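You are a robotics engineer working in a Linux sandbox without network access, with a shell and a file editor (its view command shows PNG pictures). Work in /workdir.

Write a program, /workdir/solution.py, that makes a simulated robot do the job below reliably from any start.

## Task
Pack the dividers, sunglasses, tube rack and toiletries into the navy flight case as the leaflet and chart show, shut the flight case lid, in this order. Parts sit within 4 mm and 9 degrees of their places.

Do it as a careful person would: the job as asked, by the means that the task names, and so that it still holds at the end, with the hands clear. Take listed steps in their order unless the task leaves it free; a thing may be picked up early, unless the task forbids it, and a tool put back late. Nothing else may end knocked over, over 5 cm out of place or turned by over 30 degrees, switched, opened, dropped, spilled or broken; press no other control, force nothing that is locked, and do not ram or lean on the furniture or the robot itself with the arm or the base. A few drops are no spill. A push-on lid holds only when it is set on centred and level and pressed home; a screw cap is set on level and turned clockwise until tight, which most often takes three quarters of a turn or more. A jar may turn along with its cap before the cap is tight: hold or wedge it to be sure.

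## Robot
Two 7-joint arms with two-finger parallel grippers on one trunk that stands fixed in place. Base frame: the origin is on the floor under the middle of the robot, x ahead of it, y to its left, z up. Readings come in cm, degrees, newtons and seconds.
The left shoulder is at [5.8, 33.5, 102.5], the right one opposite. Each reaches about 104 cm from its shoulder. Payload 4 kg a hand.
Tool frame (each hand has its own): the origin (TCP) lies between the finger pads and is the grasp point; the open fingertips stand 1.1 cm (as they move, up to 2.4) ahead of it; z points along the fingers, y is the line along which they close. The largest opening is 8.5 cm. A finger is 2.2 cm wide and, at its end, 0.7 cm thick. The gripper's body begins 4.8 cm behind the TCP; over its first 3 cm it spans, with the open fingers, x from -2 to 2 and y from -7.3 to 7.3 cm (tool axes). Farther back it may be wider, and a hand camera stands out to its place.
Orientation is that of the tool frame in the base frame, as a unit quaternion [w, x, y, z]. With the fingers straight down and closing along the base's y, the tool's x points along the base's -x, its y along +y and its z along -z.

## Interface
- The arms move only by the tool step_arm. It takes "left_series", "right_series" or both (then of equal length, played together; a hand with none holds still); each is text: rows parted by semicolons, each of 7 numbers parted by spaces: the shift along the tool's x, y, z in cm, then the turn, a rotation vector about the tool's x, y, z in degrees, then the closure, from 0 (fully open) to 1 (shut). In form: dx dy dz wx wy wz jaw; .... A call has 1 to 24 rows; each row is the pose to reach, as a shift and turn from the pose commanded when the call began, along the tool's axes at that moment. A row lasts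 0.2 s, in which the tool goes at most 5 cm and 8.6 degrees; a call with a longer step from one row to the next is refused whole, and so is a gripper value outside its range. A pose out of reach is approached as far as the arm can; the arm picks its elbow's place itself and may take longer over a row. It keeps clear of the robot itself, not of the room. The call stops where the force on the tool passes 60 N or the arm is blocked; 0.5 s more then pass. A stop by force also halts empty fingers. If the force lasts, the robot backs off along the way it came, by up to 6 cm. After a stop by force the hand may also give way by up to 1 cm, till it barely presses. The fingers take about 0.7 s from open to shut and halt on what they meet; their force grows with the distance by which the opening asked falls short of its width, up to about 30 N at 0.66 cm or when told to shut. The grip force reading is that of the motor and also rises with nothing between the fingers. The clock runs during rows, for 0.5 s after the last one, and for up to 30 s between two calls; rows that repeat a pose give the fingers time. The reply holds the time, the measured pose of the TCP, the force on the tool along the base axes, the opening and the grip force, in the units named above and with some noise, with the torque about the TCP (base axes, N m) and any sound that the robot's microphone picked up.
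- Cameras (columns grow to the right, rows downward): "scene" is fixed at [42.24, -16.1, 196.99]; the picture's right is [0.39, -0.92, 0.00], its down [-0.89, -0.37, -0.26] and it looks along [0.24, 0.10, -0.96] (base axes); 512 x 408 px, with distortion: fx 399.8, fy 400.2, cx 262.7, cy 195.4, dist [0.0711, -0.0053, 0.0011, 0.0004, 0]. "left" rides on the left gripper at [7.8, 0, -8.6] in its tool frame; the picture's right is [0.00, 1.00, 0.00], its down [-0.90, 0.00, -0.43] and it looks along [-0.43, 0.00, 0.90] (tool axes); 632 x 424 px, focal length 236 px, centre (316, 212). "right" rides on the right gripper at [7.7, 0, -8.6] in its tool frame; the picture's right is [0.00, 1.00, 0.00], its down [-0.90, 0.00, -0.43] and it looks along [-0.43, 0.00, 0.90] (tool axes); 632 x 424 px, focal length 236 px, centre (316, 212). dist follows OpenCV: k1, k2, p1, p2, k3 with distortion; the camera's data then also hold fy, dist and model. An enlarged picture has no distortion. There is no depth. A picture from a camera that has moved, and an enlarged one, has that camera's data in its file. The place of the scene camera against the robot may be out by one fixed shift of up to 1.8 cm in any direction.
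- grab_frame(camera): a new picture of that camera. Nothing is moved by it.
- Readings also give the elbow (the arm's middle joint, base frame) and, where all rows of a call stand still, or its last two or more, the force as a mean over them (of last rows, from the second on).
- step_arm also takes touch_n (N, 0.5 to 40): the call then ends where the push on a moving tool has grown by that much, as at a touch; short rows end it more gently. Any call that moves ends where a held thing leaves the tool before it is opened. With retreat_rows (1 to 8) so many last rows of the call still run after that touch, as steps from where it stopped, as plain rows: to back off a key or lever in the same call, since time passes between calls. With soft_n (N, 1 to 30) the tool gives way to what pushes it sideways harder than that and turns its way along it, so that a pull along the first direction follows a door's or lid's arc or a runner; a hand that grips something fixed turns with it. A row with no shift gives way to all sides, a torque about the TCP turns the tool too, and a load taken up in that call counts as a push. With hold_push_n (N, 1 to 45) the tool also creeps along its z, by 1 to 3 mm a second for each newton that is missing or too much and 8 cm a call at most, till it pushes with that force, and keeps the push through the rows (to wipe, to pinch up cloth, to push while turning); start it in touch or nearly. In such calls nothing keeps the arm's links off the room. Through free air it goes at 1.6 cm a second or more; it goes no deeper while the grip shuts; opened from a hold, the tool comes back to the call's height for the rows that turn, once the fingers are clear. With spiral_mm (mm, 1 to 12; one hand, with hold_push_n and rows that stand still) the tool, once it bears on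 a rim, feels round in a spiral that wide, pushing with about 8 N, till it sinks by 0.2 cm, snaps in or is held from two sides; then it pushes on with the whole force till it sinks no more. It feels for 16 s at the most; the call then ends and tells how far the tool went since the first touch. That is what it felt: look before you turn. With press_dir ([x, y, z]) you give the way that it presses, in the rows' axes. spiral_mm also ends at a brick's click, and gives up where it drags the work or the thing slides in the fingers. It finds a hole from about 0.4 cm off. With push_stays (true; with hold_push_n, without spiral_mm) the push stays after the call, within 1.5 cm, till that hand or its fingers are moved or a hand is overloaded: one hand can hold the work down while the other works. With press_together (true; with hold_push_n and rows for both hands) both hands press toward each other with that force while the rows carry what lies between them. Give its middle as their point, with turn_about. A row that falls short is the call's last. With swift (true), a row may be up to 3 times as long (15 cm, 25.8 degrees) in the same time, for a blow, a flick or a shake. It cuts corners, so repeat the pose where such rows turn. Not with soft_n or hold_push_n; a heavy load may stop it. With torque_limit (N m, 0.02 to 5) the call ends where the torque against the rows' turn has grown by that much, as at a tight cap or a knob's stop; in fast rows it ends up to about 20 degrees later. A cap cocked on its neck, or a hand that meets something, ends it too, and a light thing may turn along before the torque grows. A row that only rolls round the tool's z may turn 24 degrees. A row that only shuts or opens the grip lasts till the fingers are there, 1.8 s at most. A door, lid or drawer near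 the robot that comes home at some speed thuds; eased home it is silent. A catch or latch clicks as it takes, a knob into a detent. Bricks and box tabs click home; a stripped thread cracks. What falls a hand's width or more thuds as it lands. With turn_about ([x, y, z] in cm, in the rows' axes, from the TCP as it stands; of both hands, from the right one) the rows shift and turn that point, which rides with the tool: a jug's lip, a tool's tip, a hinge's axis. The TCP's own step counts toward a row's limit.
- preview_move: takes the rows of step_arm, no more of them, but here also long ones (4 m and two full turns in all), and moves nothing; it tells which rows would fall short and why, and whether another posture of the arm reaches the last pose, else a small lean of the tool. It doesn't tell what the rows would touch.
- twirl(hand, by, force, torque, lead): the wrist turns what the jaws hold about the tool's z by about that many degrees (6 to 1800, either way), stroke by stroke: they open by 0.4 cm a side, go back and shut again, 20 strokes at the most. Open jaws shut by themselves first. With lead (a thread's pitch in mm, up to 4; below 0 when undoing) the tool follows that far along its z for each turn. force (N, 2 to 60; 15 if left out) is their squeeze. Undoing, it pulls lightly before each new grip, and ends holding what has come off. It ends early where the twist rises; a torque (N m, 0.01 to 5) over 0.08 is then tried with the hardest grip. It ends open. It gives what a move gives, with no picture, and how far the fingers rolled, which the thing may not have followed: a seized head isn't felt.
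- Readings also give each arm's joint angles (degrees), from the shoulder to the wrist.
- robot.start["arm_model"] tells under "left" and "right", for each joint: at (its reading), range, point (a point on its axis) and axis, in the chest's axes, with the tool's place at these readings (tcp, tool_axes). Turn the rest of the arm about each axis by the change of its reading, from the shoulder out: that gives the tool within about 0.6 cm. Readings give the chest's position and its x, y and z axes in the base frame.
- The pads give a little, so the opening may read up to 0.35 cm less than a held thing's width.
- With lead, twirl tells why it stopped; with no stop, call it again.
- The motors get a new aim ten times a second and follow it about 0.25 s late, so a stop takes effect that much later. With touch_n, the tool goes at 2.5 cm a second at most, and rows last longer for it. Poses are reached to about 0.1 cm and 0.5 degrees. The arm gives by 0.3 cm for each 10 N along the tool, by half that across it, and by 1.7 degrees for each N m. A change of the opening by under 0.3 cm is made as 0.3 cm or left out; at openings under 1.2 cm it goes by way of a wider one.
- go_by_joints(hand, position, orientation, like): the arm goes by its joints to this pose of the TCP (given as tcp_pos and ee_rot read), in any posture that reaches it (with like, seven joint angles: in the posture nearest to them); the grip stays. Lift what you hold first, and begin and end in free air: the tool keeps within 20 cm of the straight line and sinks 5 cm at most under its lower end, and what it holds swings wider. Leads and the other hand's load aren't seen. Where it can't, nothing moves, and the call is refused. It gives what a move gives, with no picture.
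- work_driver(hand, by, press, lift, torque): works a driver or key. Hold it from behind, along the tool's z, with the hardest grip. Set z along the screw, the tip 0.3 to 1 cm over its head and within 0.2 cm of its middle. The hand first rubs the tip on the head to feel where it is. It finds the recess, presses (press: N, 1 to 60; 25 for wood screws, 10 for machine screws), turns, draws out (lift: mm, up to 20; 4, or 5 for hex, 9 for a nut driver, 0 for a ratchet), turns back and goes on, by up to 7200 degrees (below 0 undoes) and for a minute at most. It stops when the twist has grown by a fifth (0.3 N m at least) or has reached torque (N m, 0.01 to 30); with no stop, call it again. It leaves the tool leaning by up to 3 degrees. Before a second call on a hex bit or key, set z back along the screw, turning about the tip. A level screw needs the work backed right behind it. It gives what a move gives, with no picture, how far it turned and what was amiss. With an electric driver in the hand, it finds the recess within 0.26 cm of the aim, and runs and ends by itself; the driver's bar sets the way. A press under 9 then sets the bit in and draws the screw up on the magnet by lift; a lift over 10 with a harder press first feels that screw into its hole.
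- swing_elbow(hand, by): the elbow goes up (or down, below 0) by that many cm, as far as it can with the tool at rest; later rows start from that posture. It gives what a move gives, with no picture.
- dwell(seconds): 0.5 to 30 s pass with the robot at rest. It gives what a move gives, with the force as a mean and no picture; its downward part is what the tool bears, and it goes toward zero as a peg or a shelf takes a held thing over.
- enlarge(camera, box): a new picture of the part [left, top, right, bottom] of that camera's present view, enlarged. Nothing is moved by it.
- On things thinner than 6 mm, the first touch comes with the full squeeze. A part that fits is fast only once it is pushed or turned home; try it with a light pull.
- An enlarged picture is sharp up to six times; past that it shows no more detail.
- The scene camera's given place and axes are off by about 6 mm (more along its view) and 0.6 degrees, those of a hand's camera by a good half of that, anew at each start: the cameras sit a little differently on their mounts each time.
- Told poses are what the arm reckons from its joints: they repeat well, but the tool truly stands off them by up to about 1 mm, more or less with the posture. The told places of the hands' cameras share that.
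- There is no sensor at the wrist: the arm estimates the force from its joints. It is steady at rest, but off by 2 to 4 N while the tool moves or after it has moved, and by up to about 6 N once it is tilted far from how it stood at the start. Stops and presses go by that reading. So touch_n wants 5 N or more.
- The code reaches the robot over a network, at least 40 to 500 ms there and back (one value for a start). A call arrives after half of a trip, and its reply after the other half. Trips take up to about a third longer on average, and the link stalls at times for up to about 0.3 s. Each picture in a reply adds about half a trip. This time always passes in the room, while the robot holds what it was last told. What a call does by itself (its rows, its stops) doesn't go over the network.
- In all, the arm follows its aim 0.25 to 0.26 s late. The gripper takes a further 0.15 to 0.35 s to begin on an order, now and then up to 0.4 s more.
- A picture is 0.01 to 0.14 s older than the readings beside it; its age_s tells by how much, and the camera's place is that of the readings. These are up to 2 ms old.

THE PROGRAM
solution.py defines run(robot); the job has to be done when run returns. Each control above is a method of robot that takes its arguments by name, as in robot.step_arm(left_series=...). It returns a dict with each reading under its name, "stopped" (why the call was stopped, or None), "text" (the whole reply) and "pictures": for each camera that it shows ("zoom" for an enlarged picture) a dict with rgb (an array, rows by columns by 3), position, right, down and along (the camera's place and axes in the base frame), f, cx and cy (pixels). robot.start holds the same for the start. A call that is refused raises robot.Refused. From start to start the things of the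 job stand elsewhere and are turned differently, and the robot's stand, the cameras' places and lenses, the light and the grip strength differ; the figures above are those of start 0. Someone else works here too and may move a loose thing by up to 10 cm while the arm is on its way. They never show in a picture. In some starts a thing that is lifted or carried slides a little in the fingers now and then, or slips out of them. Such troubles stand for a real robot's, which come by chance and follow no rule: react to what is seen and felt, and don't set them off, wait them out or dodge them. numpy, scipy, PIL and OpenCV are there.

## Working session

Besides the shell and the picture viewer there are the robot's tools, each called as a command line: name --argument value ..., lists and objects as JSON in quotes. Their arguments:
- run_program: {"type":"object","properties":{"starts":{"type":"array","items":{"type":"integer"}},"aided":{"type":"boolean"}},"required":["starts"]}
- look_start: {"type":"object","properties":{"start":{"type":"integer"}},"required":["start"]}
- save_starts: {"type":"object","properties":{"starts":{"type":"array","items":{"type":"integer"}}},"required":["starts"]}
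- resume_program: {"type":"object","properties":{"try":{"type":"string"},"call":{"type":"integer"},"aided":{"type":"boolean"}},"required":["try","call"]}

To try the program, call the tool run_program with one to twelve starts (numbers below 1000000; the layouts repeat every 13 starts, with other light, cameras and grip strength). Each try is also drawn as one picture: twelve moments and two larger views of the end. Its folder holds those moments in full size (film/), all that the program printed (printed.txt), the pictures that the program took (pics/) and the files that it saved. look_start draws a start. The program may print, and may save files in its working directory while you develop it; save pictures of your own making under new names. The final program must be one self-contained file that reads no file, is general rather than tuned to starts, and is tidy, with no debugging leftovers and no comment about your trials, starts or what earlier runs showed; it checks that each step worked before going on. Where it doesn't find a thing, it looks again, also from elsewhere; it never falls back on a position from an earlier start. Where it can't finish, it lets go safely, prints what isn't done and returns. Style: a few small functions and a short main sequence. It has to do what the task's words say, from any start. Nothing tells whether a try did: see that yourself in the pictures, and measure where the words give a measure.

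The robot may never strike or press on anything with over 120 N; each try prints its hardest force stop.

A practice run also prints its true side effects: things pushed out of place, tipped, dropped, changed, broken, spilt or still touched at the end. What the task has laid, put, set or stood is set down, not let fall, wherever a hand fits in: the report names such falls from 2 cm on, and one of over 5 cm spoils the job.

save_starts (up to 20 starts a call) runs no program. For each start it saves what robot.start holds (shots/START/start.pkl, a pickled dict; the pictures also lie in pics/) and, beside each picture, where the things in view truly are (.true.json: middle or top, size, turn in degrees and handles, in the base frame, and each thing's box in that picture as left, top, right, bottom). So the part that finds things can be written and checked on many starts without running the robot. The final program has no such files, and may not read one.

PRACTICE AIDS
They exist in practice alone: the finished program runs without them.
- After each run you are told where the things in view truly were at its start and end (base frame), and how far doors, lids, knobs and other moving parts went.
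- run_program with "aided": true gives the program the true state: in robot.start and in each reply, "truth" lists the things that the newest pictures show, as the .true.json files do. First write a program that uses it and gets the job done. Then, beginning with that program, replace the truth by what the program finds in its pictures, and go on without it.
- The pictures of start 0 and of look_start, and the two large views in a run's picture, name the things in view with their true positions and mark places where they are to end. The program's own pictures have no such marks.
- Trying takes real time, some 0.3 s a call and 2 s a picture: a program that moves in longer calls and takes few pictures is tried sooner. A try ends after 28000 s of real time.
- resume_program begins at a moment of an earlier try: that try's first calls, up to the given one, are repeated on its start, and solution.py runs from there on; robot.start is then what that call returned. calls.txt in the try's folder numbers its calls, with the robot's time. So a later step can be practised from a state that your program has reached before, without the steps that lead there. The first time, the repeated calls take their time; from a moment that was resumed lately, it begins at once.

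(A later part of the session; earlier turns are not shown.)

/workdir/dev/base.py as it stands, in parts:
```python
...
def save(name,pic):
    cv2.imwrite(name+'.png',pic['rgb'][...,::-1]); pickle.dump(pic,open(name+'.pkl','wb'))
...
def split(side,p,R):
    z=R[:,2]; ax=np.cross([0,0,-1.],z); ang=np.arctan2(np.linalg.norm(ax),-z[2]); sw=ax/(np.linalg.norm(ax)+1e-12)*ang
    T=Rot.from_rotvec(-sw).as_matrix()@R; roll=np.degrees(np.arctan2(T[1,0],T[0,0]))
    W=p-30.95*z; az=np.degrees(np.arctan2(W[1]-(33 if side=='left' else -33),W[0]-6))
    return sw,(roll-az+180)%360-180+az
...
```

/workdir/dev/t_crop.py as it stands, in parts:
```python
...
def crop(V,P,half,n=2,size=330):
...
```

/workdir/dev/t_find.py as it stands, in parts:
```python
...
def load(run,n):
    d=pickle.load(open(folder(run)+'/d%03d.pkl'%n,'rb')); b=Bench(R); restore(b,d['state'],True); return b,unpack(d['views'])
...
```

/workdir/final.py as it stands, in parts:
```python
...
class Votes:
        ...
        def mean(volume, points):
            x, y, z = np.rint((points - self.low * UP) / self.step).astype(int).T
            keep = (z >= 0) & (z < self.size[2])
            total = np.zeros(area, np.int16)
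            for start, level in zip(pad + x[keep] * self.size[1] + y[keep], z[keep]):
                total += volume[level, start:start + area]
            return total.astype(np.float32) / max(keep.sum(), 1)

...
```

View /tmp/open042.png

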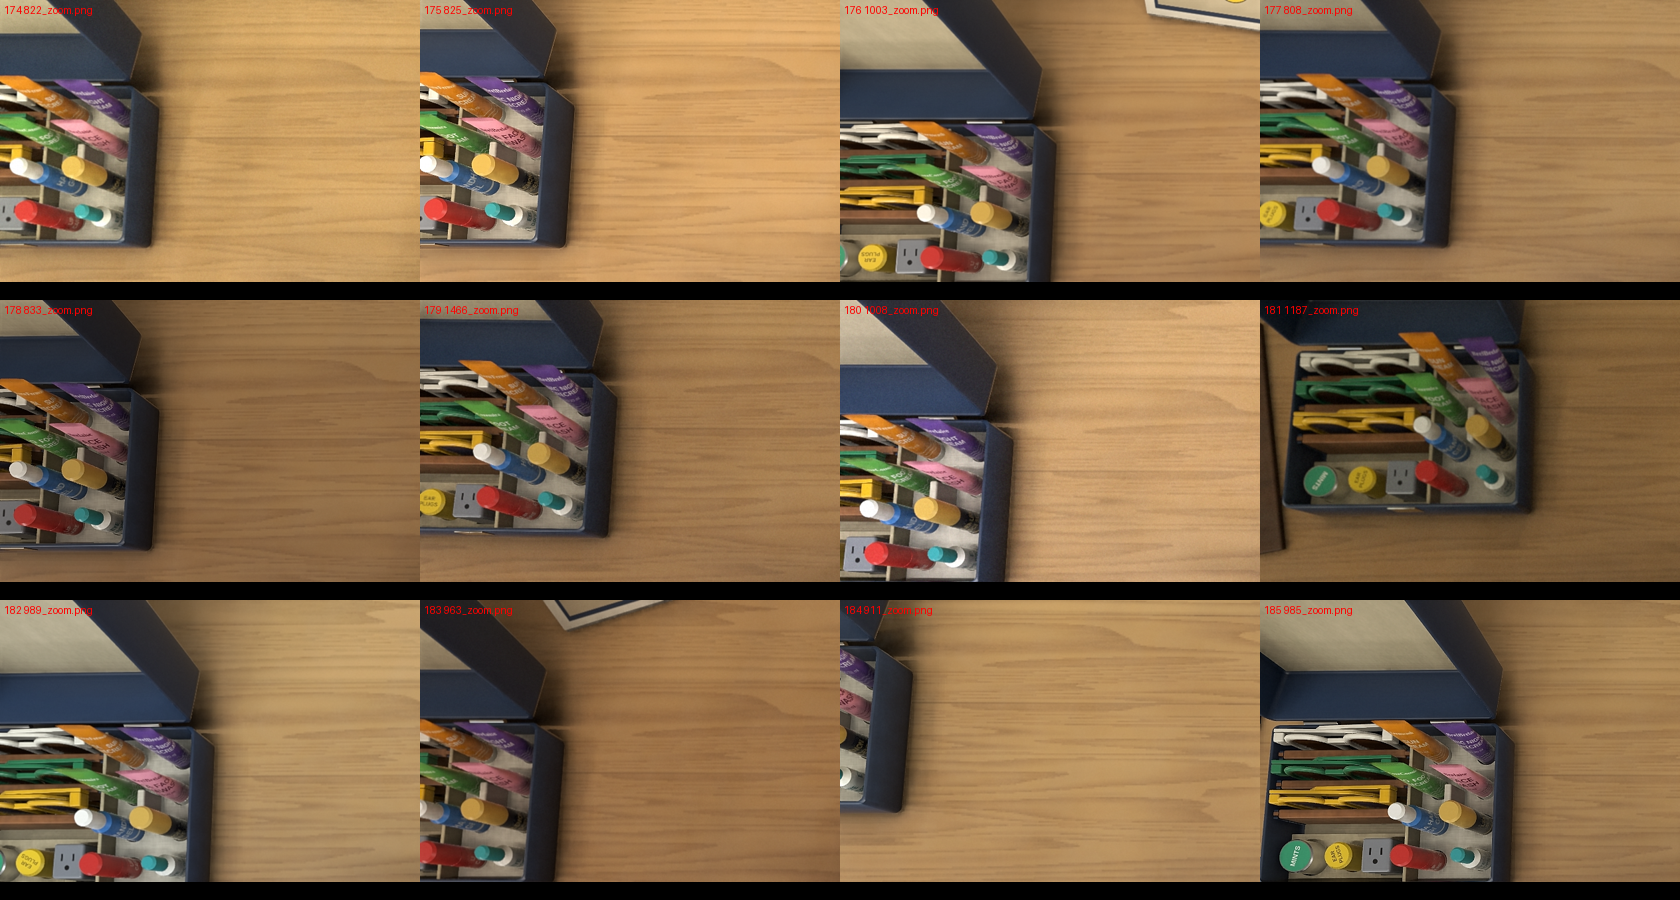

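```bash
cd /workdir; cat > /tmp/chk.py <<'E'
import os, json, numpy as np
from PIL import Image, ImageDraw
ends={
174:"d1 74.2 10.2;d2 70.5 10.2;d3 67.0 10.2;w 76.1 10.3;g 72.6 10.1;y 68.8 10.2;r 68.1 -3.1;sun 74.7 -0.4;ni 74.8 -6.0;fo 70.3 -0.4;fa 70.4 -5.9;gel 65.9 -0.4;lip 61.4 -0.3;eye 61.5 -5.9;mi 61.9 15.4;ear 61.9 10.1",
175:"d2 70.6 10.2;d1 74.2 10.3;d3 67.0 10.2;w 76.0 10.3;g 72.6 10.2;y 69.1 10.2;r 68.1 -3.0;sun 74.7 -0.3;ni 74.7 -5.9;fa 70.3 -5.8;gel 65.9 -0.2;pe 65.9 -5.7;lip 61.5 -0.2;eye 61.5 -5.7;mi 61.9 15.4;ear 61.9 10.3",
176:"d3 66.9 10.2;d1 74.2 10.2;d2 70.5 10.2;w 76.1 10.2;g 72.4 10.2;y 68.7 10.1;r 68.0 -3.1;sun 74.5 -0.3;ni 74.6 -5.9;fo 70.2 -0.2;gel 65.8 -0.3;pe 65.9 -5.8;lip 61.3 -0.2;eye 61.4 -5.9;mi 61.9 15.4;ear 61.8 10.1",
177:"d2 70.6 5.2;d3 66.9 5.2;d1 74.2 5.2;w 76.2 5.2;g 72.5 5.2;y 68.8 5.2;r 68.1 -8.1;sun 74.7 -5.3;ni 74.7 -10.9;fo 70.3 -5.3;fa 70.3 -10.9;gel 65.9 -5.3;pe 65.9 -11.0;lip 61.4 -5.2;eye 61.6 -10.9;mi 62.0 10.4",
178:"d1 74.1 10.2;d2 70.5 10.2;d3 67.0 10.1;w 76.0 10.3;g 72.4 10.2;y 69.0 10.2;r 68.0 -3.1;sun 74.7 -0.3;ni 74.7 -5.9;fo 70.3 -0.4;fa 70.3 -6.0;gel 65.9 -0.4;pe 65.9 -6.0;lip 61.3 -0.3;eye 61.5 -5.9;mi 61.8 15.3",
179:"d2 70.9 5.1;d1 74.5 5.1;d3 67.3 5.2;w 76.4 5.1;g 72.7 5.1;y 69.2 5.1;r 68.2 -8.2;sun 74.9 -5.5;ni 74.9 -11.2;fo 70.6 -5.5;fa 70.5 -11.1;gel 66.1 -5.3;pe 66.0 -11.1;eye 61.6 -10.9;mi 62.2 10.4;ear 62.2 5.2",
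180:"d2 70.6 15.1;d1 74.2 15.2;d3 66.9 15.1;w 76.1 15.2;g 72.4 15.1;y 68.9 15.2;r 68.1 1.9;sun 74.8 4.7;ni 74.8 -0.9;fo 70.4 4.6;fa 70.3 -1.0;gel 65.9 4.7;pe 66.0 -0.9;lip 61.5 4.7;eye 61.5 -1.0;mi 61.9 20.3",
181:"d1 74.4 -0.5;d2 70.8 -0.5;d3 67.2 -0.6;w 76.2 -0.7;g 72.8 -0.5;y 69.0 -0.6;r 68.4 -13.7;sun 75.0 -10.9;ni 75.0 -16.5;fo 70.6 -11.0;gel 66.2 -11.0;pe 66.2 -16.5;lip 61.7 -10.9;eye 61.8 -16.6;mi 62.1 4.5;ear 62.2 -0.6",
182:"d2 70.5 10.2;d1 74.1 10.1;d3 66.9 10.2;w 76.0 10.2;g 72.4 10.1;y 68.9 10.2;r 67.9 -3.2;sun 74.5 -0.3;ni 74.6 -5.8;fa 70.2 -5.9;gel 65.8 -0.4;pe 65.8 -6.1;lip 61.2 -0.4;eye 61.3 -6.1;mi 61.8 15.3;ear 61.8 10.1",
183:"d1 74.1 20.1;d3 67.0 20.1;d2 70.6 20.2;w 75.9 20.2;g 72.5 20.1;y 68.8 20.1;r 68.1 6.8;sun 74.8 9.6;ni 74.8 4.0;fa 70.4 4.0;gel 66.0 9.6;pe 66.0 4.1;lip 61.5 9.7;eye 61.6 4.0;mi 61.9 25.3;ear 62.0 20.2",
184:"d1 79.2 20.3;d3 72.0 20.2;d2 75.6 20.3;w 81.1 20.3;g 77.6 20.2;y 74.0 20.1;r 73.1 6.9;sun 79.8 9.7;ni 79.8 4.2;fa 75.4 4.1;gel 70.9 9.8;pe 71.0 4.1;lip 66.4 9.7;eye 66.5 4.1;mi 66.9 25.4;ear 66.9 20.3",
185:"d1 74.2 5.2;d2 70.5 5.1;d3 67.0 5.1;w 76.2 5.3;g 72.4 5.2;y 68.9 5.1;sun 74.9 -5.3;ni 75.0 -10.9;fo 70.5 -5.4;fa 70.6 -10.9;gel 66.0 -5.4;pe 66.1 -10.9;lip 61.6 -5.4;eye 61.7 -11.0;ear 62.0 5.0;plug 62.0 -0.1"}
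nom=dict(d1=(6.15,5.2),d2=(2.55,5.2),d3=(-1.05,5.2),w=(8.05,5.2),g=(4.45,5.2),y=(.85,5.2),r=(0,-8.1),sun=(6.65,-5.3),ni=(6.65,-10.9),fo=(2.25,-5.3),fa=(2.25,-10.9),gel=(-2.2,-5.3),pe=(-2.2,-10.9),lip=(-6.6,-5.3),eye=(-6.6,-10.9),mi=(-6.1,10.4),ear=(-6.1,5.2),plug=(-6.1,0))
W,H=420,300
out=Image.new('RGB',(W*4,H*3))
for i,(s,t) in enumerate(ends.items()):
    e={k:(float(a),float(b)) for k,a,b in (x.split() for x in t.split(';'))}
    P=np.array([nom[k] for k in e]);Q=np.array(list(e.values()))
    p,q=P-P.mean(0),Q-Q.mean(0); th=np.arctan2((p[:,0]*q[:,1]-p[:,1]*q[:,0]).sum(),(p*q).sum())
    R=np.array([[np.cos(th),-np.sin(th)],[np.sin(th),np.cos(th)]]); res=np.linalg.norm(p@R.T-q,axis=1)
    c=Q.mean(0)-R@P.mean(0)
    print(s,'worst %.1f mm'%(10*res.max()),list(e)[res.argmax()],'unlisted',[k for k in nom if k not in e])
    d=f'runs/042_start{s}/pics/'
    f=sorted([f for f in os.listdir(d) if f.endswith('.png')],key=lambda f:int(f.split('_')[0]))
    nums=[int(x.split('_')[0]) for x in f]; k=len(f)-1
    while nums[k]-nums[k-1]<10: k-=1
    best=None
    for x in f[max(0,k-14):k]:
        j=json.load(open(d+x.replace('.png','.json')))
        im=Image.open(d+x)
        pos,r,dn,al=(np.array(j[n]) for n in('position','right','down','along'))
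        pts=np.array([[c[0]+a,c[1]+b,z] for a in(-9,9) for b in(-13,13) for z in(76,82)])-pos
        u=j['cx']+j['f']*(pts@r)/(pts@al);v=j['cy']+j['f']*(pts@dn)/(pts@al)
        inside=((u>0)&(u<im.width)&(v>0)&(v<im.height)).mean()
        sc=3*inside-al[2]
        if best is None or sc>best[0]: best=(sc,x,(max(u.min()-15,0),max(v.min()-15,0),min(u.max()+15,im.width),min(v.max()+15,im.height)))
    im=Image.open(d+best[1]).convert('RGB').crop(tuple(int(a) for a in best[2])); z=min(W/im.width,H/im.height); im=im.resize((int(im.width*z),int(im.height*z)),Image.LANCZOS)
    ImageDraw.Draw(im).text((4,4),f'{s}',fill=(255,0,0)); out.paste(im,((i%4)*W,(i//4)*H))
out.save('/tmp/open042.png')
E
python /tmp/chk.py
```

```text
174 worst 1.4 mm g unlisted ['pe', 'plug']
175 worst 1.9 mm y unlisted ['fo', 'plug']
176 worst 1.6 mm pe unlisted ['fa', 'plug']
177 worst 1.3 mm lip unlisted ['ear', 'plug']
178 worst 1.7 mm y unlisted ['ear', 'plug']
179 worst 1.6 mm ni unlisted ['lip', 'plug']
180 worst 1.1 mm g unlisted ['ear', 'plug']
181 worst 2.6 mm w unlisted ['fa', 'plug']
182 worst 1.5 mm ni unlisted ['fo', 'plug']
183 worst 1.9 mm w unlisted ['fo', 'plug']
184 worst 1.6 mm y unlisted ['fo', 'plug']
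185 worst 1.3 mm d2 unlisted ['r', 'mi']
```

View /tmp/open042.png

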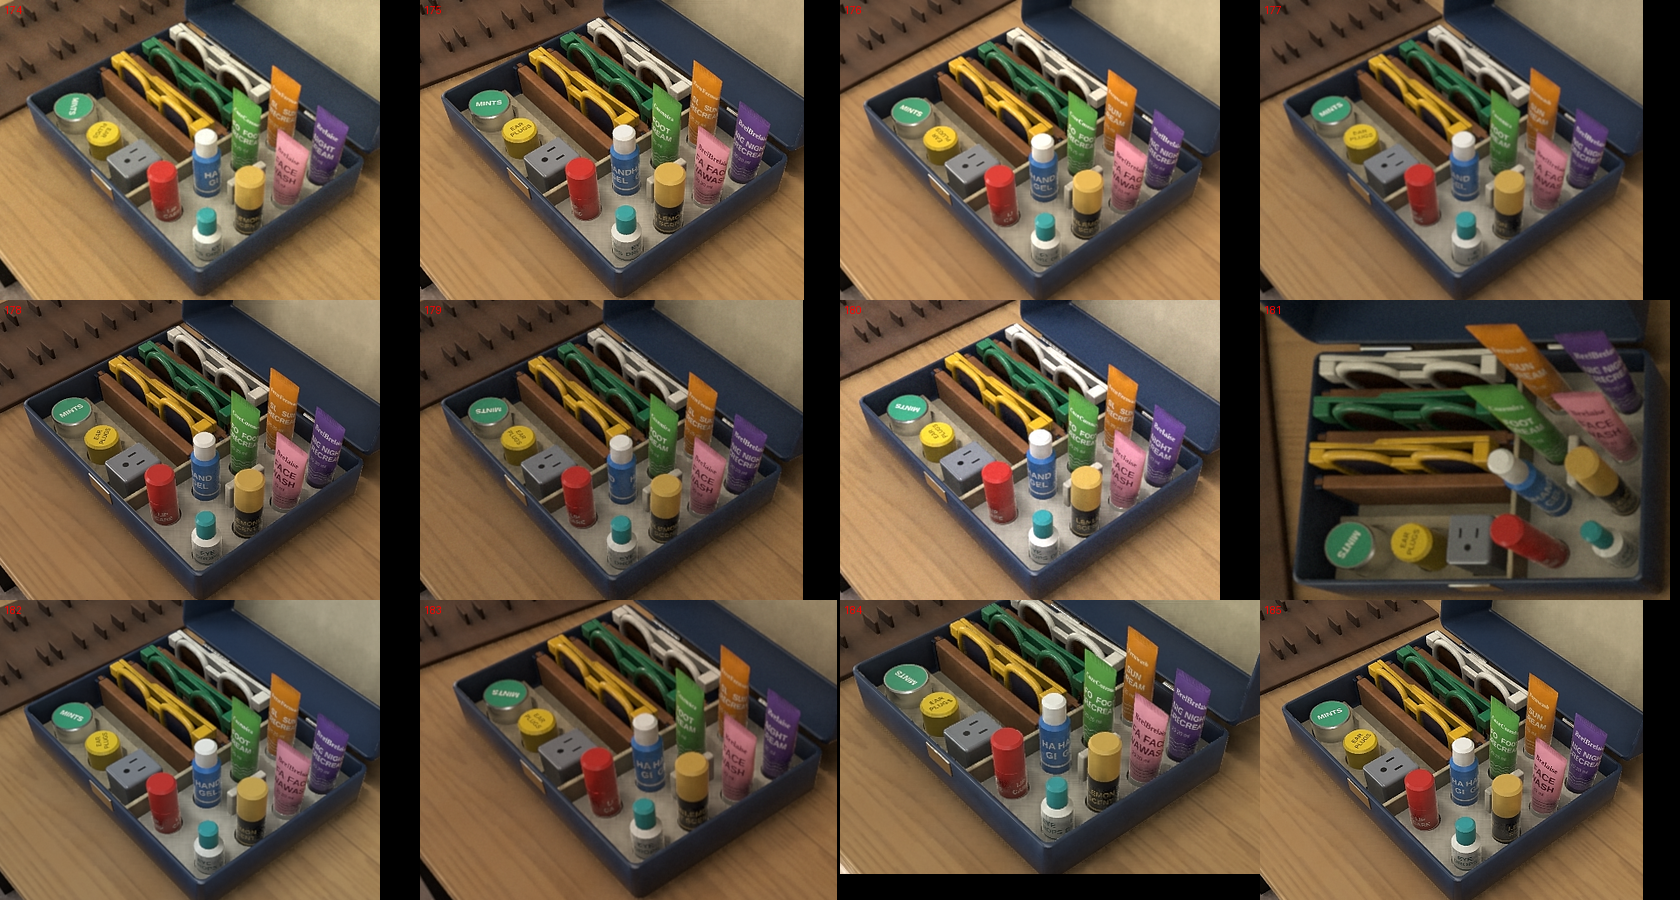

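```bash
cd /workdir; cmp solution.py runs/042_start185/solution.py && echo "same as tested"; grep -n -B9 -A3 "slipped in the fingers" solution.py; grep -n "^import\|^from" solution.py; grep -n -i "start [0-9]\|trial\|debug\|TODO\|pickle\|imread\|\.load(" solution.py; ls runs/042_start179/film
```

```text
same as tested
976-        self.readings.update(getattr(self.robot, control)(**arguments))
977-        stop = self.readings["stopped"] or ""
978-        self.aim = self.tool if stop or (apart(self.tool, target) > [0.6, 3]).any() else between(target, self.tool, 4)[0]
979-        if part := self.load:
980-            part.pose = self.tool @ self.hold
981-            if "left the tool" in stop or self.read("width") < 0.08:
982-                self.readings.update(self.robot.dwell(seconds=1.0))
983-                if self.read("width") < 0.08:
984-                    self.load = part.pose = None
985:                raise Trouble(f"the {part.name} slipped in the fingers")
986-        return not stop
987-
988-    def play(self, poses, **options):
6:import itertools
7:from contextlib import suppress
8:from functools import cached_property, lru_cache
10:import cv2
11:import numpy as np
12:from scipy.linalg import block_diag
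13:from scipy.sparse.csgraph import dijkstra
14:from scipy.spatial import ConvexHull
15:from scipy.spatial.transform import Rotation
00_0s.png
01_50s.png
02_113s.png
03_214s.png
04_336s.png
05_530s.png
06_825s.png
07_1038s.png
08_1282s.png
09_1584s.png
10_2055s.png
11_2441s.png
```

```bash
cd /workdir; python - <<'E'
from PIL import Image
import glob
fs=[glob.glob(f'runs/042_start179/film/{k:02d}_*')[0] for k in (6,7,8)]
ims=[Image.open(f).convert('RGB') for f in fs]
w,h=ims[0].size
ims=[im.crop((int(w*.45),int(h*.3),int(w*.95),int(h*.75))).resize((560,400),Image.LANCZOS) for im in ims]
o=Image.new('RGB',(1680,400))
for i,im in enumerate(ims):o.paste(im,(560*i,0))
o.save('/tmp/slip179.png')
E
```

```text
(no output)
```

View /tmp/slip179.png

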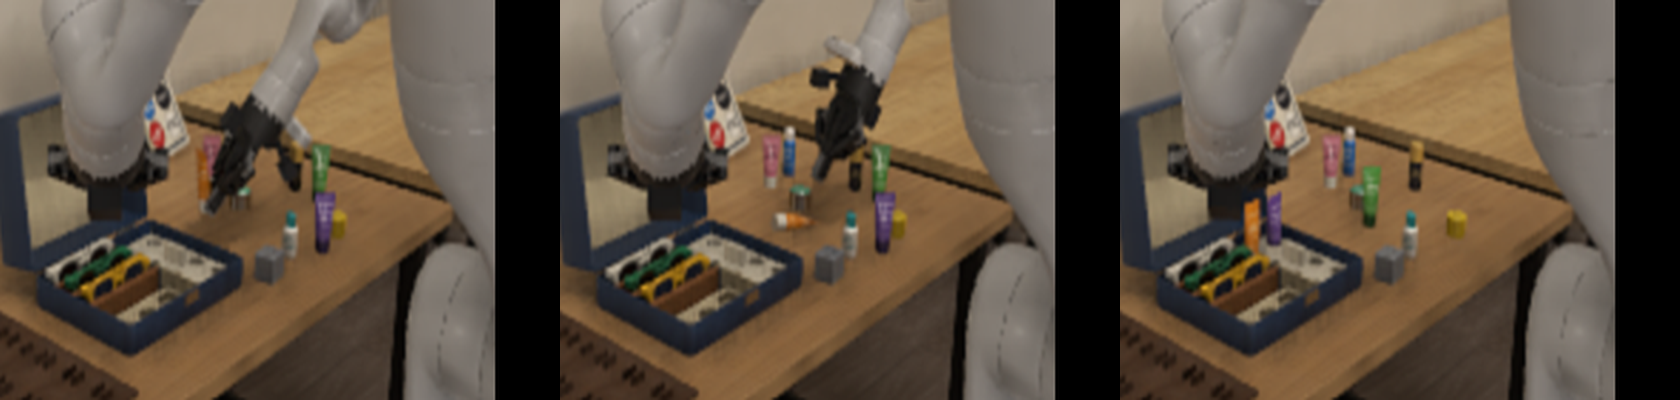

